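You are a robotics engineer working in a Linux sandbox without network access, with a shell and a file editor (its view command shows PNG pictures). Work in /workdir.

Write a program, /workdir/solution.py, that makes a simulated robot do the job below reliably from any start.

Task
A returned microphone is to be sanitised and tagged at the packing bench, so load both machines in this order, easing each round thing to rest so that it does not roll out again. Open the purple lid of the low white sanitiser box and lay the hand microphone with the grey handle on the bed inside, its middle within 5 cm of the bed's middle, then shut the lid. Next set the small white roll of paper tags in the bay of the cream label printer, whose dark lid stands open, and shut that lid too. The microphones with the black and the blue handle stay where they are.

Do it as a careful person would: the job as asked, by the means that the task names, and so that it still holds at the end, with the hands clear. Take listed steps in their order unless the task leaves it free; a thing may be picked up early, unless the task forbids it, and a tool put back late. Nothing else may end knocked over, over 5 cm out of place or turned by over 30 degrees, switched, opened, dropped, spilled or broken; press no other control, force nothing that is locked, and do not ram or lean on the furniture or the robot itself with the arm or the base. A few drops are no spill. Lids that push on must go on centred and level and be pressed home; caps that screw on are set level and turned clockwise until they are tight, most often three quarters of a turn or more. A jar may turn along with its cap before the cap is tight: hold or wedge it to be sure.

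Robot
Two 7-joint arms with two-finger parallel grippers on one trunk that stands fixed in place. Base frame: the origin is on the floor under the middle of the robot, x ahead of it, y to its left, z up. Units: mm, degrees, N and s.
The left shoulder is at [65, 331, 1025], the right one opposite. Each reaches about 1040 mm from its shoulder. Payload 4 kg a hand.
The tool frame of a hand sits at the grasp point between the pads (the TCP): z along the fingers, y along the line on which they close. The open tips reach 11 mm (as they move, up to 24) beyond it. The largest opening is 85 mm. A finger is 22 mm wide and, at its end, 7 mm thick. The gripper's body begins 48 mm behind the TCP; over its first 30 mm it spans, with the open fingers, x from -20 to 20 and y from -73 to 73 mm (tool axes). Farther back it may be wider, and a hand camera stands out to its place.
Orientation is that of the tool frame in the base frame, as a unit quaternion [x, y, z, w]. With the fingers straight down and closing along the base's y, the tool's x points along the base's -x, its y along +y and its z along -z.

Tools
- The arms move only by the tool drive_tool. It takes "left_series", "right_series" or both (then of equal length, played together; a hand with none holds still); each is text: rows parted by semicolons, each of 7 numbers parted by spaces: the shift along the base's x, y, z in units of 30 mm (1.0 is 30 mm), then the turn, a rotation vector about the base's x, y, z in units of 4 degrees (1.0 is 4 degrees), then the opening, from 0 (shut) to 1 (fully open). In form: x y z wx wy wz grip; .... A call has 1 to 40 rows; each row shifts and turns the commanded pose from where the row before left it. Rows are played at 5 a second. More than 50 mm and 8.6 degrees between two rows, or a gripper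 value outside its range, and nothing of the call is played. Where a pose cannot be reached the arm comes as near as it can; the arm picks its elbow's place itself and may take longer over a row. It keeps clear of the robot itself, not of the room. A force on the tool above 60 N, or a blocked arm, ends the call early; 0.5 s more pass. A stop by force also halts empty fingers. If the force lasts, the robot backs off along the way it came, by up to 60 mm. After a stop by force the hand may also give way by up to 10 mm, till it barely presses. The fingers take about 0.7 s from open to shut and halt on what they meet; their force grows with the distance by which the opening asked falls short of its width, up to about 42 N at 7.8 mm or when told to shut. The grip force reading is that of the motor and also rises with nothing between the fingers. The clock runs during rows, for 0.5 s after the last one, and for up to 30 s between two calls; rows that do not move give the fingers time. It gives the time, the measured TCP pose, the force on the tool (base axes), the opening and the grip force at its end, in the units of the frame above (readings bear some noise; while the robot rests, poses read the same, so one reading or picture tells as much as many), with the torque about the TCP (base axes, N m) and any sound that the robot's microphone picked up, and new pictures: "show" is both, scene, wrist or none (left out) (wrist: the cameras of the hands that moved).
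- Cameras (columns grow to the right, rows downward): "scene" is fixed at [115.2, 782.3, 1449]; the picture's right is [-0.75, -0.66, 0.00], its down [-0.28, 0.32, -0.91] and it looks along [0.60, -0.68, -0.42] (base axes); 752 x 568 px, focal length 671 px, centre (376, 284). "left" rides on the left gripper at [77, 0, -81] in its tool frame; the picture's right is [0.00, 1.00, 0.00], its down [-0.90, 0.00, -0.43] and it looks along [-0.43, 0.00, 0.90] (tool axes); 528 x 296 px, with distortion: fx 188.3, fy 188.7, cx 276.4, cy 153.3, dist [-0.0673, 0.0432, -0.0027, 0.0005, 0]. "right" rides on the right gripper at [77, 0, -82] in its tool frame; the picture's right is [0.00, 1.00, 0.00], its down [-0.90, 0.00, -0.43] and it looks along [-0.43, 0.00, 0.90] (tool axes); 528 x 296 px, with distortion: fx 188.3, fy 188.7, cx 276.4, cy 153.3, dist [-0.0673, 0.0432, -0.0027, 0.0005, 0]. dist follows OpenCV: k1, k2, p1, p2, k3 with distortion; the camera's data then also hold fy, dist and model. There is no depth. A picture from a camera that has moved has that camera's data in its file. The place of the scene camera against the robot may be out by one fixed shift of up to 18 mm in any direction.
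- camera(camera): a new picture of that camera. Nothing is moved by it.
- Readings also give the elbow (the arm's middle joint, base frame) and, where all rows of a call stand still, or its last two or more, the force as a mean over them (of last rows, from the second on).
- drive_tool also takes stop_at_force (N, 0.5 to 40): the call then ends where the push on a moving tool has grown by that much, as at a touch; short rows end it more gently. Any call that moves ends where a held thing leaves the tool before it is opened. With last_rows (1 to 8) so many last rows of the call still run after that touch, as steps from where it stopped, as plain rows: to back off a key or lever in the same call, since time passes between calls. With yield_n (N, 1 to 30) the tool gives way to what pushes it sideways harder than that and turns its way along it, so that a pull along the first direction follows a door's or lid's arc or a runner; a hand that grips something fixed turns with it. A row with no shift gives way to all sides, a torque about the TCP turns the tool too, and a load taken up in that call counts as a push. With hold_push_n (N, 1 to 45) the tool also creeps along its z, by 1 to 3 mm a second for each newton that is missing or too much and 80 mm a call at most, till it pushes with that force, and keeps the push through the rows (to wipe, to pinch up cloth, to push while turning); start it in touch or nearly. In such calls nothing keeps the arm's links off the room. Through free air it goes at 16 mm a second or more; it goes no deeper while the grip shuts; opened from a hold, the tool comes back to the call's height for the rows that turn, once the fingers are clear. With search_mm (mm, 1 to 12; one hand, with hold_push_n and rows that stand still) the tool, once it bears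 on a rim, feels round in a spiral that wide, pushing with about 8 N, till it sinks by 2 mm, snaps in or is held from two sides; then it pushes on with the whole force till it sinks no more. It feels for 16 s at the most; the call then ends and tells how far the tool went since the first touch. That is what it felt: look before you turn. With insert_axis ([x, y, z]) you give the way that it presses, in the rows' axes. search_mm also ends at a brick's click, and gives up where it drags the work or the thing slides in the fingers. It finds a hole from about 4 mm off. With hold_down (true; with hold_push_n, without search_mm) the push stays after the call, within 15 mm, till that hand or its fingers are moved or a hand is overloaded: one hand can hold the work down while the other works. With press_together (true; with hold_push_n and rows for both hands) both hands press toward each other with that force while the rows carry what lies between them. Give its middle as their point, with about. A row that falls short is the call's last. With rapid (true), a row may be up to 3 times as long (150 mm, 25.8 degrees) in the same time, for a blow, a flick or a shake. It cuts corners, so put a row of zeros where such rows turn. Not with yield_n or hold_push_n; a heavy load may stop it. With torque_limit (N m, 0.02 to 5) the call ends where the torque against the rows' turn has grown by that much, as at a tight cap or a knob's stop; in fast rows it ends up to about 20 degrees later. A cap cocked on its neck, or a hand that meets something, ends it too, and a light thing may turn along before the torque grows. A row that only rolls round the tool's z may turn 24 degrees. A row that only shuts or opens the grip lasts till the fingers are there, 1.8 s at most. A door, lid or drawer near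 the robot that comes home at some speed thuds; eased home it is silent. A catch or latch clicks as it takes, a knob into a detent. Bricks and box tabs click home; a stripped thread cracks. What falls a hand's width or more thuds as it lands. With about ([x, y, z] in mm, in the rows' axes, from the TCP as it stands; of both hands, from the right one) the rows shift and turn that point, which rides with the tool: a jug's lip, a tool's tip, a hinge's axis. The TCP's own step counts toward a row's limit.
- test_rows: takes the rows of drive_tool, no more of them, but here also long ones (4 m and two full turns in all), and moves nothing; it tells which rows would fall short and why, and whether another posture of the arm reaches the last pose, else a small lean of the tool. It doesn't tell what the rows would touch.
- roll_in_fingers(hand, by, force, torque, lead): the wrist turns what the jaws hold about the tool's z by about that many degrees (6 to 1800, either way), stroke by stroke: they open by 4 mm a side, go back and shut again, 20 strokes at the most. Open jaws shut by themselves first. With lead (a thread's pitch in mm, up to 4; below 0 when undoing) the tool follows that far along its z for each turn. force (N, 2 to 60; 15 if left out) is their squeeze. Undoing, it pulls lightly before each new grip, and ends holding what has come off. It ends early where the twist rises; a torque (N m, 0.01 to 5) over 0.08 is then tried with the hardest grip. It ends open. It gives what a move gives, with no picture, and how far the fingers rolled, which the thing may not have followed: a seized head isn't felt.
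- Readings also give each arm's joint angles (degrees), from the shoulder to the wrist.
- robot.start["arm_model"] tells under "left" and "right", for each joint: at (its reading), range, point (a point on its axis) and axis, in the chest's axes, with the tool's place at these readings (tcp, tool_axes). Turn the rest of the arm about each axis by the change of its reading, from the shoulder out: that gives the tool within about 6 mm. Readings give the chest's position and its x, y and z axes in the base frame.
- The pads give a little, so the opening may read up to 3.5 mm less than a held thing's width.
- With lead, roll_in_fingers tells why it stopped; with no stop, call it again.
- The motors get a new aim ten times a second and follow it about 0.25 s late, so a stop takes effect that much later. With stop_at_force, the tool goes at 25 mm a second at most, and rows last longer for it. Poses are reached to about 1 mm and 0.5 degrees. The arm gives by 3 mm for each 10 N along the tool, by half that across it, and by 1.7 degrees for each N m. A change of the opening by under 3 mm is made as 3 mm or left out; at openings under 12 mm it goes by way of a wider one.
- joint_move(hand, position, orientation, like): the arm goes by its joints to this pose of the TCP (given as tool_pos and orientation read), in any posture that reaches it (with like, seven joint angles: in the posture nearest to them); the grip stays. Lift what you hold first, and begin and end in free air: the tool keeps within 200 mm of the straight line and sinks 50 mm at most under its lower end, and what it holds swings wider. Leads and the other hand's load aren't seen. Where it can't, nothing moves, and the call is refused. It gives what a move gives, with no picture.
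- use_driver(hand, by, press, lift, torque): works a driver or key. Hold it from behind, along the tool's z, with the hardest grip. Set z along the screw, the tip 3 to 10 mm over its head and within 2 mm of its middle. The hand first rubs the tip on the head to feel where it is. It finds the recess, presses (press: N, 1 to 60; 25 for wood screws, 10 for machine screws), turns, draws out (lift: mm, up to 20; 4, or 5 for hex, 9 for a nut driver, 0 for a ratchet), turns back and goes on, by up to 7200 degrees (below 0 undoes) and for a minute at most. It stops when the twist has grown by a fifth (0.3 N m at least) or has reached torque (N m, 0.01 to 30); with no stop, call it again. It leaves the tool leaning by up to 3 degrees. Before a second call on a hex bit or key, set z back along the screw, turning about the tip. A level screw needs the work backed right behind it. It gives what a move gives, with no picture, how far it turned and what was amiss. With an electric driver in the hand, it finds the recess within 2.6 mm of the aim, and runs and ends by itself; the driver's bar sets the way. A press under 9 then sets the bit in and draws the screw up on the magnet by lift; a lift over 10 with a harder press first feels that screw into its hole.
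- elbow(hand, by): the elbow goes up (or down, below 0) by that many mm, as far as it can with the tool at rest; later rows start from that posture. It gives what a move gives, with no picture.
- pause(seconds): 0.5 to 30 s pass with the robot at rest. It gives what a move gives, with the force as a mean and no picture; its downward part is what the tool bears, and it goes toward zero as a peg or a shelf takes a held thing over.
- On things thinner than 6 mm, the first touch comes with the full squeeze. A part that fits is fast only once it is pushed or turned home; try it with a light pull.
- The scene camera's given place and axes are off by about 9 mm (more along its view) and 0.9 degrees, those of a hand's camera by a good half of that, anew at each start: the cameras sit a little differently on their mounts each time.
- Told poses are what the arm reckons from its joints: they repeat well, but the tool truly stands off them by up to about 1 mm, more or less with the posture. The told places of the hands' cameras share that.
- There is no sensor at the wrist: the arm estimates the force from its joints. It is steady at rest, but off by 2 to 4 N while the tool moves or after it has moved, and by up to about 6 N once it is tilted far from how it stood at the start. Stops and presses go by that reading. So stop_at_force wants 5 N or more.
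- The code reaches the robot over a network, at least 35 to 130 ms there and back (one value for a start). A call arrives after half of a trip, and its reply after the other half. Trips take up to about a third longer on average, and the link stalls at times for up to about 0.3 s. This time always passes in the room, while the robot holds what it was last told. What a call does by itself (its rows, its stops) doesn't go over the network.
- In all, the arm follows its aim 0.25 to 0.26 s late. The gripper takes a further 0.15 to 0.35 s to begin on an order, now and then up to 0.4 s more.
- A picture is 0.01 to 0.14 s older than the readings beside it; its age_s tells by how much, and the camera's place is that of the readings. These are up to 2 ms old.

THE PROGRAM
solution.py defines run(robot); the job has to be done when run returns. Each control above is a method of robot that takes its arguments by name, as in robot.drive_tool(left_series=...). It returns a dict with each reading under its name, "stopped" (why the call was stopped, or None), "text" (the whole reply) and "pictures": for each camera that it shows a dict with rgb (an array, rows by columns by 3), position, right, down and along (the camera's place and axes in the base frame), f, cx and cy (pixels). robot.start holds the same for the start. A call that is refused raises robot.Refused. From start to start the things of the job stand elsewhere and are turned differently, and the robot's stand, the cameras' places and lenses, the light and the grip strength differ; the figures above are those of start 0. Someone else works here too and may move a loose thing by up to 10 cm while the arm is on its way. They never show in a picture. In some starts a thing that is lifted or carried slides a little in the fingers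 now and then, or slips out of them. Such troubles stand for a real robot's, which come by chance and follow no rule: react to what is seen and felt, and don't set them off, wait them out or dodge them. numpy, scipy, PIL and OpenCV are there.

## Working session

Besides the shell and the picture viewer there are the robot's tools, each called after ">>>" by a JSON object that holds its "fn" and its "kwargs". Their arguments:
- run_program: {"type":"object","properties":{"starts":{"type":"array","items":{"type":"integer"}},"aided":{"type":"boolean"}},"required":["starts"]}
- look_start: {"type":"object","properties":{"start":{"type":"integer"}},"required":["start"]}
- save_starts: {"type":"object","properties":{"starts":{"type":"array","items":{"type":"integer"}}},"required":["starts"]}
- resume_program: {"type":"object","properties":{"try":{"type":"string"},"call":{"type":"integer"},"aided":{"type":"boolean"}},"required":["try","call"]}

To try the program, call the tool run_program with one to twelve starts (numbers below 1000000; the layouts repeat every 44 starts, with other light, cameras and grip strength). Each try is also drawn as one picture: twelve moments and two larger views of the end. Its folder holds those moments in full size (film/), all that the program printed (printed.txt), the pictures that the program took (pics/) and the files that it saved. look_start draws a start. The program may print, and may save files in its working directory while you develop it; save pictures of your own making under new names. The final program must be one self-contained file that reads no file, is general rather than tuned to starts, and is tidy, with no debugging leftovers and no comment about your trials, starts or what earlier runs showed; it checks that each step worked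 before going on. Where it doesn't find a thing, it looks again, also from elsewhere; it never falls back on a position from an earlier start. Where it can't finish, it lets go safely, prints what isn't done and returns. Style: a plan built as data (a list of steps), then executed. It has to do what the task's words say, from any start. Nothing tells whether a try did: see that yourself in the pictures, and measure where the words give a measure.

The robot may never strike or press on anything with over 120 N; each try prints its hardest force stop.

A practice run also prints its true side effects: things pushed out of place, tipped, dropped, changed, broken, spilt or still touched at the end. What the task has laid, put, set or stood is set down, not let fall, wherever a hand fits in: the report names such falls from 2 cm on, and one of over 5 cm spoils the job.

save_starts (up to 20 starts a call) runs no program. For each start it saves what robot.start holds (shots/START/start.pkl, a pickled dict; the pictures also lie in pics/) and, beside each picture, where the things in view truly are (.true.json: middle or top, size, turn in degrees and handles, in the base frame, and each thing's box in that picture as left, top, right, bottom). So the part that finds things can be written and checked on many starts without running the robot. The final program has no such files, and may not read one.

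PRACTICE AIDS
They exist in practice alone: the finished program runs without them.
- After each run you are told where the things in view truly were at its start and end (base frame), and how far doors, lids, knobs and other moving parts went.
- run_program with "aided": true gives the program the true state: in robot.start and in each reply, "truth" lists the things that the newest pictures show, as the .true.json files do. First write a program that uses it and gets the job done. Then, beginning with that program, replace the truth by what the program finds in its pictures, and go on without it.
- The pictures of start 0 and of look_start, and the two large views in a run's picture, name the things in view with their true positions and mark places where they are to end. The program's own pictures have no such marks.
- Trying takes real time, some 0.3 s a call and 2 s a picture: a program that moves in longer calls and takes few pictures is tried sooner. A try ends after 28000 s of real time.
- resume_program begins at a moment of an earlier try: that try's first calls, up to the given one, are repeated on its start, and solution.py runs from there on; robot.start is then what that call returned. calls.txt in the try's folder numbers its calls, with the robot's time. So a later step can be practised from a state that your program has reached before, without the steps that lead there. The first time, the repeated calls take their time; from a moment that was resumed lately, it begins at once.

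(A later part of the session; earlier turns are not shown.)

```bash
cd /workdir && cat src/c_picture.py src/d_fit.py src/e_models.py
```

```text
# ------------------------------------------------------------------ pictures

TONES = np.array([[1, 1, 1], [8, 0, -8], [-4, 8, -4]]).T / 6  # from red, green, blue to brightness and two hues


class Picture:
    """A hand camera's picture, freed of the lens's distortion."""

    def __init__(self, shot, tool, opening, mount):
        self.lens = np.array([[shot["f"], 0, shot["cx"]], [0, shot["fy"], shot["cy"]], [0, 0, 1]])
        self.told = Pose(np.array(shot["position"], float),
                         np.array([shot["right"], shot["down"], shot["along"]], float).T)
        self.tool = tool
        self.correct(mount)
        rgb = np.asarray(shot["rgb"], np.float32)
        maps = cv2.initUndistortRectifyMap(self.lens, np.array(shot["dist"], float), None, self.lens,
                                           rgb.shape[1::-1], cv2.CV_32FC1)
        self.rgb = cv2.remap(rgb, *maps, cv2.INTER_CUBIC, borderMode=cv2.BORDER_REPLICATE).clip(0, 255)
        self.rgb = cv2.GaussianBlur(self.rgb, (0, 0), 0.6) + 12
        hidden = 1 - cv2.remap(np.ones(rgb.shape[:2], np.uint8), *maps, cv2.INTER_NEAREST)
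        for outline in self.fingers(opening):
            cv2.fillConvexPoly(hidden, cv2.convexHull(outline.round().astype(np.int32)), 1)
        self.rgb[hidden > 0] = np.nan

    def fingers(self, opening):
        """The pixels of the corners of the blocks that the two fingers fill."""
        half, tip = opening / 2, fingertip(opening)
        sections = [(12, half - 1, half + 8, tip + 1), (13, half - 1, half + 13, tip - 34),
                    (15, half - 1, half + 32, tip - 44), (20, half / 2, 62, -60)]
        for side, block in product((1, -1), zip(sections, sections[1:])):
            corners = [[x, side * y, z] for wide, *ys, z in block for x in (-wide, wide) for y in ys]
            yield self.pixels(self.tool.place(corners))

    def correct(self, mount):
        """Allow for the way the camera truly sits: a shift and a turn in its own axes."""
        self.eye = self.told.carry(Pose(mount[:3], turn(mount[3:], 1)))

    def pixels(self, points):
        seen = self.eye.local(points) @ self.lens.T
        return seen[..., :2] / np.maximum(seen[..., 2:], 1.0)

    def shows(self, points):
        pixels = self.pixels(points)
        return ((pixels > 0) & (pixels < self.rgb.shape[1::-1])).all(axis=-1)

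    def scale(self, point):
        """Pixels to the millimetre at that point."""
        return self.lens[0, 0] / np.linalg.norm(point - self.eye.at)

    def colours(self, pixels):
        """The colours at these pixels; NaN outside the picture and behind the fingers."""
        grid = np.asarray(pixels, np.float32).reshape(len(pixels), -1, 2)
        found = cv2.remap(self.rgb, grid, None, cv2.INTER_LINEAR, borderValue=(np.nan,) * 3)
        return found.reshape(*pixels.shape[:-1], 3)

    def tones(self, points):
        """Brightness and hues at those of the points that can be seen."""
        tones = np.log(self.colours(self.pixels(np.asarray(points)))) @ TONES
        return tones[~np.isnan(tones[:, 0])]


# ------------------------------------------------- finding shapes in pictures

def contrast(change, step):
    """How much a change of colour counts as an edge.  step weighs red, green, blue and a change of any kind."""
    return (change * step[..., :3]).sum(axis=-1) + step[..., 3] * np.linalg.norm(change @ TONES, axis=-1)


class Part(NamedTuple):
    """A convex piece of a thing.  In a list of parts, later ones hide earlier ones."""
    corners: np.ndarray
    step: np.ndarray  # how red, green and blue change from the part to what is around it

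    def posed(self, pose):
        return Part(pose.place(self.corners), self.step)


def block(xs, ys, zs, step):
    return Part(np.array(list(product(xs, ys, zs)), float), np.array(step))


def turned(profile, step):
    """A round part about the z axis, from pairs of height and radius."""
    angles = np.radians(np.arange(0, 360, 15))
    corners = [[r * np.cos(a), r * np.sin(a), z] for z, r in profile for a in angles]
    return Part(np.array(corners), np.array(step))


class Outline:
    """Points spread along the visible outlines of parts, as a projection shows them."""

    def __init__(self, parts, project, spacing):
        flats = [project(part.corners).astype(np.float32) for part in parts]
        hulls = [cv2.convexHull(flat, returnPoints=False)[:, 0] for flat in flats]
        rows, first = [], 0
        for index, (flat, hull) in enumerate(zip(flats, hulls)):
            sides = flat[np.roll(hull, -1)] - flat[hull]
            lengths = np.linalg.norm(sides, axis=1)
            ends = np.cumsum(lengths)
            count = int(np.clip(ends[-1] / spacing, 12, 60))
            for way in (np.arange(count) + 0.5) * ends[-1] / count:
                k = np.searchsorted(ends, way)
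                share = 1 - (ends[k] - way) / lengths[k]
                point = (flat[hull[k]] + share * sides[k]).tolist()
                if all(cv2.pointPolygonTest(over[rim], point, True) < -spacing / 3
                       for over, rim in zip(flats[index + 1:], hulls[index + 1:])):
                    rows.append((index, first + hull[k], first + hull[(k + 1) % len(hull)], share,
                                 sides[k] @ [[0, -1], [1, 0]] / lengths[k]))
            first += len(flat)
        self.part, self.start, self.end, self.share, self.outward = map(np.array, zip(*rows))
        self.step = np.array([part.step for part in parts])[self.part]

    def points(self, parts):
        corners = np.vstack([part.corners for part in parts])
        return corners[self.start] + self.share[:, None] * (corners[self.end] - corners[self.start])

    def edges(self, picture, parts, reach):
        """For each point: its pixel, how far outward the best edge lies, and that edge's strength."""
        pixels = picture.pixels(self.points(parts))
        offsets = np.arange(-reach - 1.5, reach + 1.6, 0.5)
        line = pixels[:, None] + offsets[:, None] * self.outward[:, None]
        aside = self.outward[:, None, ::-1] * [1, -1]
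        colours = sum(picture.colours(line + k * aside) for k in (-1, 0, 1))
        colours /= colours[:, len(offsets) // 2 - 4:len(offsets) // 2 + 5].mean(axis=1, keepdims=True)
        slope = contrast(colours[:, 4:] - colours[:, :-4], self.step[:, None])
        before, here, after, offsets = slope[:, :-2], slope[:, 1:-1], slope[:, 2:], offsets[3:-3]
        peaks = np.where((here > before) & (here >= after) & (here > 0), here, 0)
        best = np.argmax(np.sqrt(peaks) * np.exp(-(offsets / reach) ** 2 / 1.5), axis=1)
        before, here, after, peak = (a[np.arange(len(best)), best] for a in (before, here, after, peaks))
        fine = np.where(peak > 0, (after - before) / np.maximum(2 * here - before - after, 1e-6) / 4, 0)
        return pixels, offsets[best] + fine, np.where(np.isnan(colours[:, len(offsets) // 2, 0]), np.nan, peak)


def scan(picture, parts, places, blur, count):
    """The best few places (rows of x, y, z, yaw) for an upright thing whose outline is known to within blur."""
    outline = Outline(parts, lambda p: p[:, :2] * (1 + p[:, 2:] / 2000), 2.5 * blur)
    across = np.pad(outline.outward, ((0, 0), (0, 1))) * blur
    pairs = outline.points(parts)[:, None] + np.stack([-across, across], axis=1)
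    places, scores = places[picture.shows(places[:, :3])], []
    for some in np.array_split(places, len(places) // 4000 + 1):
        axes = Rotation.from_euler("z", some[:, 3:], degrees=True).as_matrix()
        points = some[:, None, :3] + pairs.reshape(-1, 3) @ axes.transpose(0, 2, 1)
        colours = np.log(picture.colours(picture.pixels(points)))
        inside, outside = colours[:, ::2], colours[:, 1::2]
        edged = np.tanh(contrast(outside - inside, outline.step) / 0.25)
        patchy = np.tanh(np.linalg.norm(np.diff(inside, axis=1) @ TONES, axis=-1) / 0.25)
        edged[:, 1:] -= patchy * outline.step[1:, 3]
        scores.append(np.nan_to_num(edged).mean(axis=1))
    scores, found = np.concatenate(scores), []
    for _ in range(count):
        found.append(places[np.argmax(scores)])
        scores[(np.abs(places - found[-1]) < [4 * blur, 4 * blur, 15, 90]).all(axis=1)] = -1
    return found


def fit(shape, values, spread, pictures, reaches):
    """Adjust the values till the outline of shape(values) lies on the pictures' edges.

    spread says how far each value may be off.
    """
    guess, values = np.array(values, float), np.array(values, float)
    for reach in reaches:
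        parts, matches = shape(values), []
        for picture in pictures:
            outline = Outline(parts, picture.pixels, 4)
            pixels, offsets, strength = outline.edges(picture, parts, reach)
            strength = np.nan_to_num(strength)
            matches.append((picture, outline, pixels + offsets[:, None] * outline.outward,
                            strength / (strength + 0.08)))

        def misses(trial):
            moved = shape(trial)
            gaps = np.concatenate([weight * ((picture.pixels(outline.points(moved)) - edges) * outline.outward).sum(1)
                                   for picture, outline, edges, weight in matches])
            soft = np.sign(gaps) * np.sqrt(np.log1p((gaps * 4 / reach) ** 2))
            return np.append(soft, (trial - guess) / spread)

        values = least_squares(misses, values, method="lm", x_scale=spread, max_nfev=8 * (len(values) + 1)).x
    return values


def support(parts, picture):
    """For each part, the share of its visible outline that lies on an edge (0 if little of it shows)."""
    outline = Outline(parts, picture.pixels, 4)
    leeway = max(1.2, 1.6 * picture.scale(parts[0].corners.mean(axis=0)))
    _, offsets, strength = outline.edges(picture, parts, np.ceil(leeway) + 1)
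    good, seen = (np.abs(offsets) < leeway) & (strength > 0.05 * (1 + outline.step[:, 3])), ~np.isnan(strength)
    return np.bincount(outline.part, good, len(parts)) / np.maximum(np.bincount(outline.part, seen, len(parts)), 8)


# -------------------------------------------------------- models of the things

DARK = (0.6, 0.6, 0.6, 0.0)
PALE = (0.0, -0.4, -0.9, 0.0)
PURPLE = (0.55, 0.8, 0.0, 0.0)
GREEN = (0.8, 0.25, 0.55, 0.0)
GREY = (0.55, 0.0, -0.55, 1.0)
BROWN = (0.0, 0.5, 0.9, 0.0)


def grid(frame, xs, ys, heights, yaws, step):
    """Rows of x, y, z and yaw over a patch that is given in a level frame."""
    rows = np.array(np.meshgrid(np.arange(*xs, step), np.arange(*ys, step), heights, yaws), float).reshape(4, -1).T
    return np.column_stack([frame.place(rows[:, :3]), rows[:, 3] + frame.yaw])


@dataclass(frozen=True, eq=False)
class Thing:
    """A loose round thing.  Its frame is at its middle, and level when it lies flat."""
    name: str
    parts: list
    mask: list  # the parts by which it is first looked for
    rest: float  # height of its middle over what it lies on
    axis: np.ndarray  # about which it is round
    yaws: range  # the ways in which it can lie that look different
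    wobble: tuple  # how far it may be turned about its own axes from a first guess
    width: float  # between the pads
    grips: list  # pairs of a cost and a tool pose in its frame
    spins: range  # turns of a grip about its axis
    is_wanted: Callable  # tells it from its like, given a picture and a pose
    tumbles: tuple = ()  # if it has fallen over: the height of its middle after each quarter turn back

    def fitted(self, picture, guess, spread):
        def posed(values):
            return guess.carry(Pose(values[:3], turn(values[3:], 1)))

        def shape(values):
            pose = posed(values)
            return [part.posed(pose) for part in self.parts]

        reach = np.clip(spread[0] * picture.scale(guess.at), 4, 20).round()
        values = fit(shape, np.zeros(6), np.array(spread, float), [picture], (reach, reach // 2 + 2, 3, 2))
        return support(shape(values), picture), posed(values)

    def settle(self, picture, guess, floors):
        """The support for the best pose near a guess, and that pose: flat on one of the floors if that fits."""
        shares, pose = self.fitted(picture, guess, (8, 8, 8, *self.wobble))
        for height in BENCH + self.rest + np.array(floors):
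            if abs(pose.at[2] - height) < 12:
                level = upright(*pose.at[:2], height, pose.yaw)
                flat = self.fitted(picture, level, (6, 6, 0.01, 0.01, 0.01, self.wobble[2]))
                if flat[0].mean() > shares.mean() - 0.1:
                    return flat
        return shares, pose

    def sight(self, picture, frame, xs, ys, floors):
        """Its pose if it lies in that patch, at about the height of one of the floors; else None."""
        places = grid(frame, xs, ys, np.add(floors, self.rest), self.yaws, 6)
        found = [self.settle(picture, upright(*row), floors) for row in scan(picture, self.mask, places, 6, 16)]
        found = [(shares.mean() + 0.05 * np.isclose(pose.at[2], places[:, 2], atol=0.5).any(), pose)
                 for shares, pose in found if shares.mean() > 0.67 and self.is_wanted(picture, pose)]
        return max(found, key=lambda entry: entry[0])[1] if found else None

    def follow(self, picture, guess, floors):
        """Its pose in a close view, where part of it may be hidden; None if it is not near the guess."""
        shares, pose = self.settle(picture, guess, floors)
        return pose if shares.max() > 0.6 and np.linalg.norm(pose.at - guess.at) < 25 else None


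def has_grey_handle(picture, pose):
    """The grey handle is nearly as light as the head and of much the same hue."""
    handle, head = (picture.tones(pose.place(list(product(np.linspace(*span, 6), ys, [z]))))
                    for span, ys, z in [((-60, 20), range(-6, 7, 3), 8), ((46, 66), range(-10, 11, 5), 17)])
    if min(len(handle), len(head)) < 10:
        return False
    change = handle - np.median(head, axis=0)
    return np.quantile(change[:, 0], 0.2) > -0.33 and -0.22 < np.median(change[:, 1]) < -0.02


def is_white(picture, pose):
    """Nothing else in the picture is much lighter than the roll."""
    own = picture.tones(pose.place(list(product((-11, 0, 11), repeat=3))))[:, 0]
    lightest = np.nanquantile(np.log(picture.rgb) @ TONES[:, 0], 0.9)
    return len(own) > 9 and np.median(own) > lightest - 0.12


def microphone_grips():
    """Across the handle, best next to the head and with the fingertips well past its axis."""
    for heading, lean, back, depth in product((180, 0), range(0, 41, 8), (0, 20, 40), (15, 13, 11, 9, 6)):
        slant = np.radians(lean)
        along = 26 - back - FINGER_HALF_WIDTH / np.cos(slant) - 16 * np.tan(slant)
        cost = 15 - depth + back / 4 + (heading == 0)
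        yield cost, tool_pose(along * X, pointing(heading, lean), (fingertip(31) - depth) * Z)


def roll_grips():
    """Across the roll, with the fingertips high enough to clear the rim of the bay."""
    for tilt in range(20, 51, 3):
        slant = np.radians(tilt)
        depth = (13 - FINGER_HALF_WIDTH * np.sin(slant)) / np.cos(slant)
        yield 0, tool_pose(7 * Z, pointing(0, tilt), (fingertip(62) - depth) * Z)


LYING = Pose(np.zeros(3), turn(Y, 86.2))  # the microphone rests on its head and its tail
HANDLE = turned([(-77.2, 10.1), (31, 15.7)], GREY).posed(LYING)
HEAD = turned([(30, 17.4), (38, 22.6), (70.8, 22.6), (76.7, 16)], GREY).posed(LYING)
MICROPHONE = Thing(
    "grey microphone", parts=[HANDLE, HEAD], mask=[HANDLE, HEAD],
    rest=22, axis=X, yaws=range(0, 360, 10), wobble=(0.01, 4, 8),
    width=31, grips=list(microphone_grips()), spins=range(-36, 37, 4), is_wanted=has_grey_handle)

FACE = turned([(15, 30.6)], GREY)
CORE = [turned([(15, 11.9)], BROWN), turned([(15, 8.9)], -np.array(BROWN))]
ROLL = Thing(
    "tag roll", parts=[FACE, *CORE], mask=[FACE],
    rest=15, axis=Z, yaws=range(1), wobble=(5, 5, 0.01),
    width=61.5, grips=list(roll_grips()), spins=range(0, 360, 10), is_wanted=lambda picture, pose: True)

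DRUM = turned([(-15, 30.6), (15, 30.6)], GREY)  # the core shows on the upper face only
ROLL_UPSIDE_DOWN = replace(ROLL, parts=[DRUM], is_wanted=is_white, tumbles=(30.6, 15))

WHEEL = DRUM.posed(Pose(np.zeros(3), turn(Y, 90)))
ROLL_ON_EDGE = replace(
    ROLL, parts=[WHEEL], mask=[WHEEL], rest=30.6, axis=X, yaws=range(0, 180, 15), wobble=(0.01, 5, 8),
    grips=[(0, tool_pose(np.zeros(3), pointing(heading, tilt), (fingertip(62) - 8) * Z))
           for heading, tilt in product((0, 180), (0, 15, 30))],
    spins=range(-30, 31, 10), is_wanted=is_white, tumbles=(15,))


@dataclass(frozen=True, eq=False)
class Machine:
    """A box with a hinged lid.  Its frame lies on the bench under the hinge, x away from its front."""
    name: str
    body: list  # the deck and what is on it
    lid: list  # shell and tab, about the hinge
    hinge: float  # height of the hinge
    depth: float  # of the lid, from the hinge to its front face
    height: float  # of the lid
    found_at: float  # the lid's angle before the job
    floors: tuple  # heights over the bench at which a thing may come to lie
    load: Thing
    upsets: tuple  # the load as it looks when it has fallen over
    seat: np.ndarray  # middle of the place where the load rests
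    seatings: tuple  # the yaws at which the load may lie there
    leeway: tuple  # how far it may lie off the seat, in mm and in degrees

    def lid_frame(self, pose, angle):
        return pose.carry(Pose(self.hinge * Z, turn(Y, angle)))

    def shape(self, values):
        """Its parts, given x, y, yaw and the lid's angle."""
        pose = upright(*values[:2], BENCH, values[2])
        frame = self.lid_frame(pose, values[3])
        return [part.posed(pose) for part in self.body] + [part.posed(frame) for part in self.lid]

    def spot(self, picture, places, angle):
        """The support for the likeliest of the places, and x, y, yaw and the lid's angle there."""
        found = []
        mask = [part.posed(upright(0, 0, -BENCH, 0)) for part in self.shape([0, 0, 0, angle])]
        for x, y, _, yaw in scan(picture, mask, places, 8, 4):
            values = fit(self.shape, [x, y, yaw, angle], [10, 10, 5, 2], [picture], (5, 3, 2))
            found.append((support(self.shape(values), picture).mean(), values))
        return max(found, key=lambda entry: entry[0])

    def measure(self, picture, values):
        """Refine a known place and find the lid's angle afresh; with the support for deck and lid."""
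        found = []
        for angle in range(0, 101, 3):
            trial = fit(self.shape, [*values[:3], angle], [3, 3, 1, 3], [picture], (5, 3, 2))
            *body, shell, tab = support(self.shape(trial), picture)
            found.append((min(np.median(body) + 0.3, shell + 0.3 * tab), trial))
        return max(found, key=lambda entry: entry[0])


SANITISER = Machine(
    "sanitiser",
    body=[block((-209.5, 8.5), (-138.5, 138.5), (37.7, 39), PALE),
          block((-189.7, -169), (12.4, 67), (40, 42), DARK),  # display
          block((-183, -163), (-82.5, -57), (40, 43.7), PURPLE),  # start key
          block((-190, -159.5), (99.5, 118.5), (40, 44.5), DARK)],  # power switch
    lid=[block((-119.5, -1), (-123.7, 123.7), (-1.8, 59.4), PURPLE),
         block((-140, -120), (-21.5, 21.5), (57, 59.2), DARK)],
    hinge=44, depth=120, height=60, found_at=0, floors=(0, 40),
    load=MICROPHONE, upsets=(), seat=np.array([-60.0, 0, 40]), seatings=(90, -90), leeway=(28, 15))

PRINTER = Machine(
    "printer",
    body=[block((-209.7, 7.5), (-78.8, 78.8), (57.8, 58.5), PALE),
          block((-153.7, -135), (-30, 30), (60, 60.5), DARK),  # display
          block((-187, -169), (-34, -6), (60, 62.8), GREEN),  # print key
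          block((-184.3, -154.3), (44.5, 64.5), (60, 62.5), DARK),  # power switch
          block((-89.3, -10), (-39.6, 39.6), (60, 66.3), DARK)],  # bay
    lid=[block((-98.8, -1.3), (-54.1, 54.1), (-2, 40.3), DARK),
         block((-118.3, -99.8), (-21.4, 21.4), (35.3, 40.5), DARK)],
    hinge=64, depth=100, height=41, found_at=100, floors=(0, 26, 62),
    load=ROLL, upsets=(ROLL_UPSIDE_DOWN, ROLL_ON_EDGE), seat=np.array([-50.0, 0, 62]), seatings=(0,), leeway=(7, 6))
```

```bash
cd /workdir && cat src/f_job.py
```

```text
# ------------------------------------------------------- the work at a machine

class View(NamedTuple):
    """A way to look at a point on a machine's middle line."""
    ahead: float  # x of the point in the machine's frame
    distance: float
    heading: float
    tilt: float


FRONT_VIEWS = [View(-105, 265, 0, 50), View(-105, 265, 0, 62)]
SIDE_VIEWS = [View(-135, 245, 70, 25), View(-135, 245, -70, 25)]
DECK_VIEWS = [View(-110, 240, 0, 30), FRONT_VIEWS[0], *SIDE_VIEWS]
BENCH_VIEWS = [View(-400, 300, 0, 25), View(-350, 270, 50, 25), View(-350, 270, -50, 25)]
OPEN, HALF_SHUT, SHUT = 97.0, 50.0, 2.5  # lid angles


class Station:
    """A machine as it was last seen, and the hand that works at it."""

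    def __init__(self, machine, hands):
        self.machine, self.thing, self.hands = machine, machine.load, hands
        self.floors = (0, machine.seat[2])
        self.hand = self.pose = self.angle = None
        self.tried = []  # holds on the load; one that has failed is less welcome the next time

    def note(self, values):
        self.pose, self.angle = upright(*values[:2], BENCH, values[2]), min(values[3], 100)

    def picture(self, view):
        target = self.pose.place([view.ahead, 0, 55])
        return self.hand.look_at(target, view.distance, self.pose.yaw + view.heading, view.tilt)

    def get_ready(self):
        for hand in self.hands:
            hand.unwind()

    def leave(self):
        self.hand.move(self.hand.rest_pose())

    # ---- finding the machine

    def survey(self):
        """The machine's rough place, from the hands at rest; they turn outward if they do not see it."""
        places = grid(upright(0, 0, BENCH, 0), (-300, 1300), (-1300, 1300), [0], range(-48, 49, 8), 12)
        places = places[np.abs(np.hypot(*places.T[:2]) - 950) < 300]
        places[:, 3] += bearing(places.T)
        for outward in (0, 45, 20, -20):
            found = []
            for hand in self.hands:
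                hand.move(hand.rest_pose(outward), opening=FULL_OPENING)
                found.append(self.machine.spot(hand.picture(), places, self.machine.found_at))
            share, values = max(found, key=lambda entry: entry[0])
            if share > 0.6:
                return values
        raise Trouble(f"the {self.machine.name} is nowhere in view")

    def respot(self, picture):
        """Look for the machine afresh, all round the place where it was seen."""
        places = grid(self.pose, (-120, 121), (-120, 121), [0], range(-24, 25, 6), 10)
        return self.machine.spot(picture, places, self.angle)[1]

    def locate(self):
        """Find the machine, then fix its place and the camera's mount from three sides."""
        self.note(self.survey())
        seat = self.pose.place(self.machine.seat)
        self.hand = min(self.hands, key=lambda hand: np.linalg.norm(seat - hand.shoulder))
        pictures = [self.picture(FRONT_VIEWS[0])]
        values = self.respot(pictures[0])
        self.note(values)
        pictures += [self.picture(view) for view in SIDE_VIEWS]

        def shape(trial):
            for picture in pictures:
                picture.correct(trial[4:])
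            return self.machine.shape(trial)

        values = fit(shape, [*values, *self.hand.mount], [10, 10, 3, 3, 3, 3, 6, 0.3, 0.3, 0.3],
                     pictures, (14, 10, 6, 4, 3, 2))
        if np.mean([support(shape(values), picture) for picture in pictures]) < 0.65:
            raise Trouble(f"the views of the {self.machine.name} do not agree")
        self.note(values)
        self.hand.mount = values[4:]

    def look(self):
        """See where the machine stands now and how far its lid is open.  Gives the picture."""
        for view in FRONT_VIEWS:
            picture = self.picture(view)
            share, values = self.machine.measure(picture, [*self.pose.at[:2], self.pose.yaw])
            if share < 0.6:
                share, values = self.machine.measure(picture, self.respot(picture))
            if share >= 0.6:
                self.note(values)
                return picture
        raise Trouble(f"the {self.machine.name} and its lid cannot be made out")

    # ---- the lid

    def at_lid(self, angle, out, up, tilts, local):
        """The tool pose that puts a point of the tool on a point given from the lid's upper front edge."""
        machine = self.machine
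        point = machine.lid_frame(self.pose, angle).place([-machine.depth - out, 0, machine.height + up])
        poses = (tool_pose(point, pointing(self.pose.yaw, tilt), local) for tilt in tilts)
        return self.hand.eased(min(poses, key=self.hand.strain), point)

    def open_lid(self):
        """Raise the lid with the shut fingertips under its tab."""
        self.look()
        if self.angle > OPEN - 7:
            return
        arc = [self.at_lid(angle, 15.5, -13, [50], (fingertip(0) - 5) * Z)
               for angle in np.linspace(self.angle - 9, OPEN, 27)]
        self.hand.move(arc[0].backed(50), opening=0)
        self.hand.move(*arc, speed=SLOW, touch=12)
        self.hand.move(self.hand.aim.backed(70), speed=CARRY)
        self.look()
        if self.angle < OPEN - 7:
            raise Trouble(f"the lid stands at {self.angle:.0f} degrees")

    def pull_lid(self):
        """Pinch the tab by its edges and draw the lid half way down."""
        arc = [self.at_lid(angle, 15, -3, range(45, 71), (fingertip(44) - 10) * Z)
               for angle in np.linspace(self.angle, HALF_SHUT, 13)]
        self.hand.move(arc[0].backed(45), opening=62)
        if not self.hand.move(arc[0], speed=SLOW, touch=10):
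            self.hand.grip(40)
            with suppress(Slip):  # the tab turns between the pads and may slide out on the way
                self.hand.move(*arc[1:], speed=SLOW)
            self.hand.grip(62)
        self.hand.move(self.hand.aim.backed(50), speed=CARRY)

    def push_lid(self):
        """Ease the lid home with the shut fingertips on its top."""
        tip = np.array([-FINGER_HALF_WIDTH, 0, fingertip(0)])
        arc = [self.at_lid(angle, -5, 0, [35], tip) for angle in (*np.linspace(self.angle + 12, 8, 12), -4)]
        self.hand.move(arc[0].shifted(30 * Z), arc[0], speed=CARRY, opening=0)
        if not self.hand.move(*arc[1:-1], speed=SLOW, touch=10):
            self.hand.move(arc[-1], speed=CREEP / 3.5, touch=10)
        self.hand.move(self.hand.aim.backed(50), speed=CARRY)

    def shut_lid(self):
        self.look()
        for _ in range(4):
            if self.angle > HALF_SHUT + 8:
                self.pull_lid()
            else:
                self.push_lid()
            stray = self.thing.sight(self.look(), self.pose, (-260, 0), (-200, 201), self.floors)
            if stray is not None and np.linalg.norm(stray.at - self.seats()[0].at) > 45:
                raise Trouble(f"the {self.thing.name} has left its seat")
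            if self.angle < SHUT:
                return
        raise Trouble(f"the lid stands at {self.angle:.0f} degrees")

    # ---- the load

    def seats(self):
        """The poses in which the load may rest in the machine."""
        middle = self.machine.seat + self.thing.rest * Z
        return [self.pose.carry(upright(*middle, yaw)) for yaw in self.machine.seatings]

    def misfit(self, pose, goal):
        """The turn that brings the load's axis from one pose into line with another."""
        return swing(pose.axes @ self.thing.axis, goal.axes @ self.thing.axis)

    def is_seated(self, pose):
        distance, angle = self.machine.leeway
        return any(np.linalg.norm(pose.at - seat.at) < distance and np.linalg.norm(self.misfit(pose, seat)) < angle
                   for seat in self.seats())

    def search(self, views):
        """The load's pose, and the picture that shows it."""
        for view in views:
            picture = self.picture(view)
            pose = self.thing.sight(picture, self.pose, (view.ahead - 150, view.ahead + 200), (-320, 321), self.floors)
            if pose is not None:
                return pose, picture
        raise Trouble(f"the {self.thing.name} is nowhere in view")

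    def awkwardness(self, tool, lying, rise):
        """A cost for holding the lying load so, and raising it: for reach, the floor and the open lid."""
        half = self.thing.width / 2 + FINGER_THICKNESS
        tips = tool.place(list(product((-FINGER_HALF_WIDTH, FINGER_HALF_WIDTH), (-half, half),
                                       [fingertip(self.thing.width)])))
        too_deep = lying.at[2] - self.thing.rest + 1.5 - tips[:, 2].min()
        corners = self.machine.lid_frame(self.pose, self.angle).local(tool.place(HAND_CORNERS))
        in_lid = corners[corners[:, 0] > -self.machine.depth - 50, 2].max(initial=-99) + 18
        winding = abs(wrap(tool.yaw - bearing(tool.at - self.hand.shoulder)))
        lean = np.degrees(np.arccos(min(-tool.axes[2, 2], 1)))
        strain = max(self.hand.strain(tool), self.hand.strain(tool.shifted(rise * Z)))
        return (0.6 * strain + 10 * max(too_deep, 0) + max(in_lid, 0)
                + 0.02 * winding + 0.2 * max(winding - 110, 0) + 0.1 * lean)

    def clutter(self, tool, lying, picture, wood):
        """A cost for fingers that come down on something other than bare bench."""
        ys = self.thing.width / 2 + np.array([12, 18, 26])
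        spots = tool.place(list(product((-13, 0, 13), [*ys, *-ys], [fingertip(self.thing.width)])))
        spots[:, 2] = lying.at[2]
        return 3 * np.sum(np.linalg.norm(picture.tones(spots)[:, 1:] - wood[1:], axis=1) > 0.25)

    def choose_grip(self, lying, picture):
        """The easiest way to take the load up and set it down: the tool in its frame, the tool at the seat, the seat."""
        wood = np.median(picture.tones(grid(lying, (-150, 150), (-150, 150), [0], [0], 10)[:, :3]), axis=0)
        spins = [Pose(np.zeros(3), turn(self.thing.axis, angle)) for angle in self.thing.spins]
        seats, ways = self.seats(), []
        for cost, grip in self.thing.grips:
            holds = [spin.carry(grip) for spin in spins]
            takes = [(self.awkwardness(lying.carry(hold), lying, 75)
                      + self.clutter(lying.carry(hold), lying, picture, wood)
                      + 2 * sum(np.trace(old.axes.T @ hold.axes) > 2.97 for old in self.tried), hold) for hold in holds]
            puts = [(self.awkwardness(seat.carry(hold), seat, 10), seat.carry(hold), seat)
                    for seat in seats for hold in holds]
            take, put = (min(options, key=lambda option: option[0]) for options in (takes, puts))
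            ways.append((cost + take[0] + put[0], take[1], *put[1:]))
        return min(ways, key=lambda way: way[0])[1:]

    def follow(self, lying):
        """Where the load lies now, and whether it has stayed where it was."""
        seen = self.thing.follow(self.hand.picture(), lying, self.floors)
        if seen is None:
            raise Trouble(f"the {self.thing.name} is no longer where it was seen")
        return seen, np.linalg.norm(seen.at - lying.at) + np.linalg.norm(self.misfit(seen, lying)) / 2 < 5

    def take(self, lying, hold):
        """Come down round the load, looking on the way, and grip it.  Gives its pose."""
        hand, width = self.hand, self.thing.width
        hand.move(lying.carry(hold).backed(75).shifted(self.pose.axes @ [-50, 0, 50]))
        for _ in range(5):
            hand.move(lying.carry(hold).backed(75), speed=CARRY, opening=width + 19)
            lying, still = self.follow(lying)
            if not still:
                continue
            grasp = lying.carry(hold)
            hand.move(grasp.backed(50), grasp, speed=SLOW, touch=10)
            if np.linalg.norm(hand.pose.at - grasp.at) > 6:
                raise Trouble("the fingers met something on the way down")
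            lying, still = self.follow(lying)
            if still:
                hand.grip(width - 12)
                if not -6 < hand.width - width < 5:
                    raise Trouble(f"the fingers shut to {hand.width:.0f} mm")
                hand.taken_at = hand.pose
                return lying
            hand.move(hand.aim.backed(75), speed=SLOW)
        raise Trouble(f"the {self.thing.name} does not lie still")

    def put(self, lying, release, seat):
        """Carry the load over its seat, see how it sits in the fingers, and lower it till it rests."""
        hand = self.hand
        held = hand.pose.inverse().carry(lying)
        over = release.shifted(33 * Z)
        hand.move(hand.aim.shifted(max(seat.at[2] + 33 - lying.at[2], 30) * Z), speed=SLOW)
        hand.move(over.shifted(-60 * self.pose.axes[:, 0]), over, speed=CARRY)
        seen = self.thing.follow(hand.picture(), hand.pose.carry(held), ())
        if seen is not None:
            held = hand.pose.inverse().carry(seen)
        axes = turn(self.misfit(release.carry(held), seat), 1) @ release.axes
        foot = tool_pose(seat.at, axes, held.place(-self.thing.rest * Z))  # it rolls back onto the side it lay on
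        release = foot.at_height(tool_pose(seat.at, axes, held.at).at[2])
        hand.move(release.shifted(28 * Z), release.shifted(18 * Z), speed=SLOW, touch=10)
        hand.move(release.shifted(-15 * Z), speed=CREEP, touch=5)
        if hand.pose.at[2] > release.at[2] + 14:
            raise Trouble(f"the {self.thing.name} met something above its seat")
        hand.let_go()

    def load(self):
        """Bring the load from wherever it lies to its seat."""
        lying, picture = self.search(BENCH_VIEWS[:1] + DECK_VIEWS + BENCH_VIEWS[1:])
        if self.is_seated(lying):
            return
        hold, release, seat = self.choose_grip(lying, picture)
        self.tried.append(hold)
        self.put(self.take(lying, hold), release, seat)
        if not self.is_seated(self.search(DECK_VIEWS)[0]):
            raise Trouble(f"the {self.thing.name} does not lie in its seat")


# -------------------------------------------------------------------- the plan

class Step(NamedTuple):
    words: str
    machine: Machine
    action: Callable
    tries: int = 3
    back: int = 0  # how many earlier steps are done again after a failure


PLAN = [
    Step("raise the hands to look", SANITISER, Station.get_ready),
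    Step("find the sanitiser", SANITISER, Station.locate),
    Step("open the sanitiser's lid", SANITISER, Station.open_lid),
    Step("lay the grey microphone on the bed", SANITISER, Station.load, tries=9),
    Step("shut the sanitiser's lid", SANITISER, Station.shut_lid, back=2),
    Step("draw the hand clear of the sanitiser", SANITISER, Station.leave),
    Step("find the printer", PRINTER, Station.locate),
    Step("see that the printer's lid is open", PRINTER, Station.open_lid),
    Step("set the tag roll in the bay", PRINTER, Station.load, tries=9),
    Step("shut the printer's lid", PRINTER, Station.shut_lid, back=2),
    Step("draw the hand clear of the printer", PRINTER, Station.leave),
]


def run(robot):
    hands = [Hand(robot, "left"), Hand(robot, "right")]
    stations = {machine: Station(machine, hands) for machine in (SANITISER, PRINTER)}
    tries_left = [step.tries for step in PLAN]
    index = 0
    while index < len(PLAN):
        step = PLAN[index]
        try:
            step.action(stations[step.machine])
        except Trouble as trouble:
            print(f"Could not {step.words}: {trouble}.")
            for hand in hands:
                hand.withdraw()
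            tries_left[index] -= 1
            if not tries_left[index]:
                print("Not done: " + "; ".join(step.words for step in PLAN[index:]) + ".")
                return
            index -= step.back
        else:
            index += 1
    print("Both machines are loaded and shut.")
```

```bash
cd /workdir && ls dev runs | head -100; cat dev/build.sh dev/spy.py dev/inject.py dev/resume.py dev/ed.py dev/sum.py dev/t25.py dev/v.py dev/show.py
```

```text
dev:
ba0.py
build.sh
e1.py
e2.py
e3.py
e4.py
ed.py
geo0.py
geo1.py
geo2.py
hand.py
inject.py
lib0.py
m.png
m1.png
m2.png
mont.py
mounts.pkl
resume.py
show.py
spy.py
stub.py
sum.py
t1.py
t10.py
t11.py
t12.py
t13.py
t14.py
t15.py
t16.py
t17.py
t18.py
t19.py
t2.py
t20.py
t21.py
t22.py
t23.py
t24.py
t25.py
t3.py
t4.py
t5.py
t6.py
t7.py
t8.py
t9.py
tab.py
truthjob.py
v.py

runs:
004_start0
005_start44
006_start88
007_start132
007_start176
008_start3
008_start6
009_start45
009_start48
009_start49
009_start52
009_start56
009_start61
009_start77
009_start79
010_start89
010_start91
010_start93
011_start100
011_start101
011_start90
011_start92
011_start94
011_start95
011_start96
011_start97
011_start98
011_start99
012_start102
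012_start103
012_start104
012_start105
012_start106
012_start107
012_start108
012_start109
012_start110
012_start111
013_start103
014_start112
014_start113
014_start114
014_start115
014_start116
014_start117
014_start118
cd /workdir; cat src/[a-f]_*.py > solution.py; [ "$1" = final ] || cat dev/spy.py >> solution.py; python -m py_compile solution.py; wc -l solution.py


# ================= dev harness
import pickle, sys, time, traceback, inspect
np.set_printoptions(precision=1,suppress=True,linewidth=200)
I=lambda v:' '.join('%.0f'%x for x in v)
F=lambda v:' '.join('%.1f'%x for x in v)
G=lambda v:' '.join('%.2f'%x for x in v)
class Spy:
    def __init__(s, robot):
        s.r=robot; s.start=robot.start; s.Refused=robot.Refused; s.shots=[]; s.truth=robot.start.get('truth') or []; s.last=robot.start; s.n=0; s.hands={}
    def __getattr__(s,name):
        f=getattr(s.r,name)
        def call(**kw):
            s.n+=1; tag='.'.join([x.function for x in inspect.stack(0)[1:] if x.function not in('picture','look_at','move','call','<listcomp>','wrapped')][::-1][-3:]).replace('run.','').replace('real_','')
            tag=tag.split('<module>.')[-1]
            try: r=f(**kw)
            except s.r.Refused as e: print(f'#{s.n}',name,'REFUSED',e); raise
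            if name=='pause' and not r['stopped'] and not r.get('heard'): s.last=r
            elif name=='camera':
                s.truth=r.get('truth') or []
                c=kw['camera']; d=dict(r['pictures'][c]); d.update(cam=c,tag=tag,truth=r.get('truth'),call=s.n,machine=STATE.get('m'),mount=HANDS[c].mount.copy(),station=STATE.get('st') and (STATE['st'].pose and (STATE['st'].pose.at,STATE['st'].pose.yaw,STATE['st'].angle)))
                d.update(tcp=np.array(s.last[c+'_tool_pos']),quat=np.array(s.last[c+'_orientation']),width=s.last[c+'_width'])
                s.shots.append(d); print(f'#{s.n} pic {len(s.shots)-1} {c} {tag}')
            elif 't' in r:
                s.last=r; h=kw.get('hand') or ('left' if 'left_series' in kw else 'right')
                ex={k:v for k,v in r.items() if not k.startswith(('left_','right_','chest','left j','right j','stopped')) and k not in('t','text','truth','pictures')}
                print(f"#{s.n} t{r['t']:.0f} {h[0]}{name[0]} {tag} p {F(r[h+'_tool_pos'])} F {I(r[h+'_contact_force'])} w {r[h+'_width']} {r[h+'_gripper_force']:.0f} j {I(r[h+'_joint angles'])} el {I(r[h+'_elbow'])}",(r['stopped'] or '')[:75],ex or '')
            return r
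        return call
STATE={}; HANDS={}
def hook(cls,name,after):
    f=getattr(cls,name)
    def wrapped(self,*a,**k):
        t=time.process_time(); r=f(self,*a,**k); after(self,r,time.process_time()-t,*a); return r
    setattr(cls,name,wrapped)
def terr(thing,pose):
    ts=[t for t in STATE['spy'].truth if t['name']==('tag roll' if thing is ROLL else 'hand microphone')]
    if pose is None: return 'None true '+str([(t['centre'],t['yaw'],t['tilt']) for t in ts])
    s=f"at {F(pose.at)} yaw {pose.yaw:.0f} tilt {np.degrees(np.arccos(min(1,pose.axes[2,2]))):.0f}"
    if ts:
        t=min(ts,key=lambda t:np.linalg.norm(pose.at-t['centre'])); s+=f" ERR {F((pose.at-t['centre'])@turn(Z,pose.yaw))} yaw {wrap(pose.yaw-t['yaw']) if thing is not ROLL else 0:.0f} true tilt {t['tilt']}"
    return s
def merr(m,v):
    ts=[t for t in STATE['spy'].truth if t['name']==('microphone sanitiser lid' if m is SANITISER else 'label printer lid')]
    s=F(v[:4])
    if ts: t=ts[0]; s+=' ERR '+F(np.array(v[:4])-[*t['pivot'][:2],np.degrees(np.arctan2(-t['axis'][0],t['axis'][1])),t['now']])
    return s
hook(Hand,'__init__',lambda s,r,t,*a:HANDS.__setitem__(s.name,s))
hook(Machine,'spot',lambda s,r,t,*a:print(f'   spot {s.name} {r[0]:.2f} {merr(s,r[1])} cpu {t:.1f}'))
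hook(Machine,'measure',lambda s,r,t,*a:print(f'   measure {s.name} {r[0]:.2f} {merr(s,r[1])} cpu {t:.1f}'))
def _note(s,r,t,v):
    STATE['st']=s; STATE['m']=s.machine.name
    if len(v)>4: print('   calibrated',merr(s.machine,v),'mount',G(v[4:]))
hook(Station,'note',_note)
hook(Thing,'settle',lambda s,r,t,*a:STATE.setdefault('c',[]).append(r))
def tonesof(picture,pose):
    handle, head = (picture.tones(pose.place(list(product(np.linspace(*span, 6), ys, [z])))) for span, ys, z in [((-60, 20), range(-6, 7, 3), 8), ((46, 66), range(-10, 11, 5), 17)])
    if min(len(handle),len(head))<10: return 'hidden'
    c=handle-np.median(head,0); return f'q{np.quantile(c[:,0],.2):.2f} h{np.median(c[:,1]):.2f}'
def _sight(s,r,t,p,*a):
    c=sorted(STATE.pop('c'),key=lambda e:-e[0].mean()); seen=[]; txt=[]
    for sh,q in c:
        if all(np.linalg.norm(q.at-o.at)+abs(wrap(q.yaw-o.yaw))>15 for o in seen): seen.append(q); txt.append(f"{sh.mean():.2f}({I(q.at)})"+(tonesof(p,q) if s is MICROPHONE else ''))
    print(f'   sight {terr(s,r)} cpu {t:.1f} | '+' '.join(txt[:4]))
hook(Thing,'sight',_sight)
hook(Thing,'follow',lambda s,r,t,p,g,*a:print(f"   follow {G((c:=STATE.pop('c')[-1])[0])} moved {np.linalg.norm(c[1].at-g.at):.1f} {terr(s,r)}"))
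def _grip(s,r,t,lying,p):
    hold,rel,seat=r; g=lying.carry(hold); L=lambda q:np.degrees(np.arccos(min(1,-q.axes[2,2])))
    print(f'   grip hold {F(hold.at)} take lean {L(g):.0f} hd {wrap(g.yaw-s.pose.yaw):.0f} cost {s.awkwardness(g,lying,75):.1f} put lean {L(rel):.0f} hd {wrap(rel.yaw-s.pose.yaw):.0f} cost {s.awkwardness(rel,seat,10):.1f} cpu {t:.1f}')
hook(Station,'choose_grip',_grip)
real_run=run
def run(robot):
    out=sys.stdout; sys.stdout=f=open('log.txt','w'); r=STATE['spy']=Spy(robot)
    try: real_run(r)
    except Exception: traceback.print_exc(file=f); print('CRASH')
    finally:
        pickle.dump(r.shots,open('shots.pkl','wb')); f.close(); sys.stdout=out
        print(''.join(l[:170] for l in open('log.txt') if l.startswith(('Could','Not done','Both','CRASH'))))


# ================= dev fault injection
_move=Hand.move
DONE=set()
def move(self,*poses,speed=FAST,**k):
    st=STATE.get('st')
    if self.taken_at is not None and speed==CARRY and len(poses)==2 and st.machine.name not in DONE:
        DONE.add(st.machine.name)
        rng=np.random.default_rng(int(self.robot.start['pictures']['scene']['rgb'].sum())+len(DONE))
        x=rng.uniform(*ZONE[st.machine.name])
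        steps=self.path(poses,speed)
        n=max(1,next((i for i,p in enumerate(steps) if st.pose.local(p.at)[0]>x),len(steps)-1))
        steps=steps[:n+1]
        for first in range(0,len(steps)-1,40): self.call(self.robot.drive_tool,**self.series(steps[first:first+41]))
        self.aim=steps[-1]; _move(self,Pose(self.aim.at+(x-st.pose.local(self.aim.at)[0])*st.pose.axes[:,0],self.aim.axes))
        self.taken_at=None; _move(self,self.aim,opening=self.width+15)
        raise Slip('INJECTED at %s'%I(st.pose.local(self.aim.at)))
    return _move(self,*poses,speed=speed,**k)
Hand.move=move
ZONE={'sanitiser':(-235,-90),'printer':(-250,-75)}

# ================= dev resume
_run=run
def run(robot):
    if 'arm_model' not in robot.start: robot.start['arm_model']={'left':{'point':[[65,331,0],[0,0,0]]},'right':{'point':[[65,-331,0],[0,0,0]]}}
    PLAN[:]=PLAN[FIRST:]
    _run(robot)
def sub(path,a,b,n=1):
    path='/workdir/src/'+{'a':'a_base','b':'b_hand','c':'c_picture','d':'d_fit','e':'e_models','f':'f_job'}[path]+'.py'
    s=open(path).read(); assert s.count(a)>=1,(path,a); open(path,'w').write(s.replace(a,b,n))
def between(path,a,b,new):
    p='/workdir/src/'+{'a':'a_base','b':'b_hand','c':'c_picture','d':'d_fit','e':'e_models','f':'f_job'}[path]+'.py'
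    s=open(p).read(); i=s.index(a); j=s.index(b,i); open(p,'w').write(s[:i]+new+s[j:])
import sys,glob,re
for r in sorted(glob.glob('/workdir/runs/'+sys.argv[1]+'*'),key=lambda r:int(r.split('start')[-1])):
    L=open(r+'/log.txt').read().split('\n'); out=[]
    ms=[float(l.split()[2]) for l in L if l.startswith('   measure')]
    ae=[abs(float(l.split('ERR')[1].split()[3])) for l in L if l.startswith('   measure') and 'ERR' in l]
    for i,l in enumerate(L):
        if l.startswith('   sight'):
            c=re.findall(r'(\d\.\d\d)\(([^)]*)\)(\S* ?h?-?\d?\.?\d*)',l.split('|')[1])
            if 'None' in l.split('|')[0]: out.append('S:none/'+c[0][0])
            else:
                at=[float(x) for x in l.split()[2:5]]
                mine=[x for x in c if sum(abs(float(a)-b) for a,b in zip(x[1].split(),at))<4]
                e=l.split('ERR')[1].split()[:3] if 'ERR' in l else []
                out.append('S:'+(mine[0][0] if mine else '?')+('e%.0f'%sum(float(x)**2 for x in e)**.5 if e else ''))
        elif l.startswith('   follow'):
            w=l.split(); m=w.index('moved'); s=max(map(float,w[1:m]))
            if s<.85 or float(w[m+1])>4: out.append(f'f:{s:.2f}m{float(w[m+1]):.0f}')
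        elif l.startswith('Could'): out.append('['+l.split(': ',1)[1][:48]+']')
        elif l.startswith(('Not done','CRASH','Both')): out.append(l[:4].upper())
        elif 'heard' in l: out.append(l.split()[3].split('.')[-1][:4]+':'+l.split("'heard': ")[1][1:-2])
        elif 'stopped' in l and not re.search(r'load.put.*as much|pull_lid.*left the|push_lid.*as much',l): out.append('STOP:'+l.split()[3].split('.')[-1])
    n=lambda k:sum(k in l and 'w 0.0' not in l and 'pic' not in l for l in L)
    print(r.split('start')[-1],f'meas{len(ms)} min{min(ms+[1]):.2f} ang{max(ae+[0]):.0f}',' '.join(out))
from v import *
from multiprocessing import Pool
def one(r):
    S=shots(r); out=[]
    for i,d in enumerate(S):
        if (d['machine']=='printer' and d['tag'] in('load.search',) and i<47) or '017' in r:
            p=npic(d); at,yaw,_=d['station'] or (np.array([950,-130,880]),0,0); P=upright(*at,yaw); tr=true_roll(d)
            for nm,R in ('plain',ROLL_UPSIDE_DOWN),('edge',ROLL_ON_EDGE):
                places=grid(P,(-550,90),(-320,321),np.add(PRINTER.floors,R.rest),R.yaws,6)
                seen=[]
                C=sorted([R.settle(p,upright(*row),PRINTER.floors) for row in scan(p,R.mask,places,6,16)],key=lambda e:-e[0].mean())
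                for sh,q in C:
                    if sh[0]>.5 and all(np.linalg.norm(q.at-o)>30 for o in seen):
                        seen.append(q.at)
                        e=np.linalg.norm(q.at-tr[0]) if tr else 999
                        out.append((nm,r.split('/')[-1],i,round(sh[0],2),P.local(q.at).round(),bool(is_white(p,q)),round(e),tr and tr[1],round(np.degrees(np.arccos(min(1,q.axes[2,2]))))))
    return out
with Pool(2) as p: A=sum(p.map(one,NEW('01[57]*')+NEW('014*')[:5]),[])
print('fallen'); 
for a in A:
    if a[6]<50 and a[7]>45: print(*a)
print('false & white')
for a in sorted([a for a in A if a[6]>=50 and a[5]],key=lambda a:-a[3])[:10]: print(*a)
print('upright')
for nm in 'plain','edge': print(nm,sorted(a[3] for a in A if a[6]<50 and a[7]<45 and a[0]==nm))
import sys,pickle,glob,time,os
sys.path.insert(0,'/workdir/dev')
from mont import mont
for f in sorted(glob.glob('/workdir/src/[a-f]_*.py')): exec(compile(open(f).read(),f,'exec'))
np.set_printoptions(precision=1,suppress=True,linewidth=160)
RUNS=sorted(glob.glob('/workdir/runs/009*'))+['/workdir/runs/008_start3','/workdir/runs/008_start6']
_c={}
def shots(r):
    if not r.startswith('/'): r=sorted(glob.glob('/workdir/runs/*start'+r))[-1]
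    if r not in _c: _c[r]=pickle.load(open(r+'/shots.pkl','rb'))
    return _c[r]
def pic(d,mount=np.zeros(6)):
    p=Picture(d,Pose(d['tcp'],Rotation.from_quat(d['quat']).as_matrix()),d['width'],mount); p.d=d; return p
def img(p,sc=2,raw=False):
    im=np.nan_to_num(p.rgb-12,nan=0).clip(0,255).astype(np.uint8)
    im[np.isnan(p.rgb[...,0])]=(0,60,60)
    return cv2.resize(im,None,fx=sc,fy=sc,interpolation=cv2.INTER_CUBIC)
def dots(im,px,sc=2,col=(0,255,0),r=1):
    for u,v in px:
        if np.isfinite(u+v) and abs(u)+abs(v)<1e4: cv2.circle(im,(int((u+.5)*sc*8-4),int((v+.5)*sc*8-4)),r*8,col,-1,cv2.LINE_AA,3)
def true_machine(S,name,i=None):
    order=S if i is None else [S[k] for k in sorted(range(len(S)),key=lambda k:abs(k-i))]
    for d in order:
        for t in d['truth'] or []:
            if t['name']==name: return upright(*t['pivot'][:2],BENCH,np.degrees(np.arctan2(-t['axis'][0],t['axis'][1]))),t['now']
SL,PL='microphone sanitiser lid','label printer lid'
MOUNTS=pickle.load(open('/workdir/dev/mounts.pkl','rb'))
def cpic(r,d):
    if not r.startswith('/'): r=sorted(glob.glob('/workdir/runs/*start'+r))[-1]
    return pic(d,MOUNTS.get((r,d["cam"]),np.zeros(6)))
def true_mics(S,d):
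    P,_=true_machine(S,SL); out={}
    for t in d['truth'] or []:
        if t['name']=='hand microphone':
            l=P.local(t['centre']); k='blue' if np.hypot(l[0]+450,l[1]-21)<8 else 'black' if np.hypot(l[0]+380,l[1]-31)<8 else 'grey'
            out[k]=upright(*t['centre'],t['yaw'])
    return out
def true_roll(d):
    for t in d['truth'] or []:
        if t['name']=='tag roll': return np.array(t['centre']),t['tilt']
def ortho(p,P,xs,ys,sc):
    g=np.stack(np.meshgrid(np.arange(*xs,1/sc),np.arange(*ys,1/sc),[0.]),-1)[:,:,0]
    return np.nan_to_num(p.colours(p.pixels(P.place(g)))-12).clip(0,255).astype(np.uint8)
def overlay(p,parts,sc=2):
    im=img(p,sc); o=Outline(parts,p.pixels,4); px,off,st=o.edges(p,parts,2); good=(abs(off)<1.2)&(st>.05)
    dots(im,px[good],sc,(0,255,0)); dots(im,px[~good],sc,(255,0,0)); return im
def npic(d): return pic(d,d['mount'])
def NEW(pat='01*'): return [r for r in sorted(glob.glob('/workdir/runs/'+pat)) if os.path.exists(r+'/shots.pkl')]
def station_values(d):
    at,yaw,angle=d['station']; return np.array([*at[:2],yaw,angle])
import sys,pickle,numpy as np,cv2
sys.path.insert(0,'dev')
from mont import mont
S=pickle.load(open(sys.argv[1],'rb')); sc=float(sys.argv[2]); cols=int(sys.argv[3])
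idx=[int(a) for a in sys.argv[4:]] or range(len(S))
ims=[]
for i in idx:
    im=cv2.resize(S[i]['rgb'],None,fx=sc,fy=sc,interpolation=cv2.INTER_CUBIC)
    cv2.putText(im,f"{i} {S[i].get('tag','')}",(5,22),0,.7,(255,255,0),2); ims.append(im)
mont(ims,cols,'dev/m.png')
```

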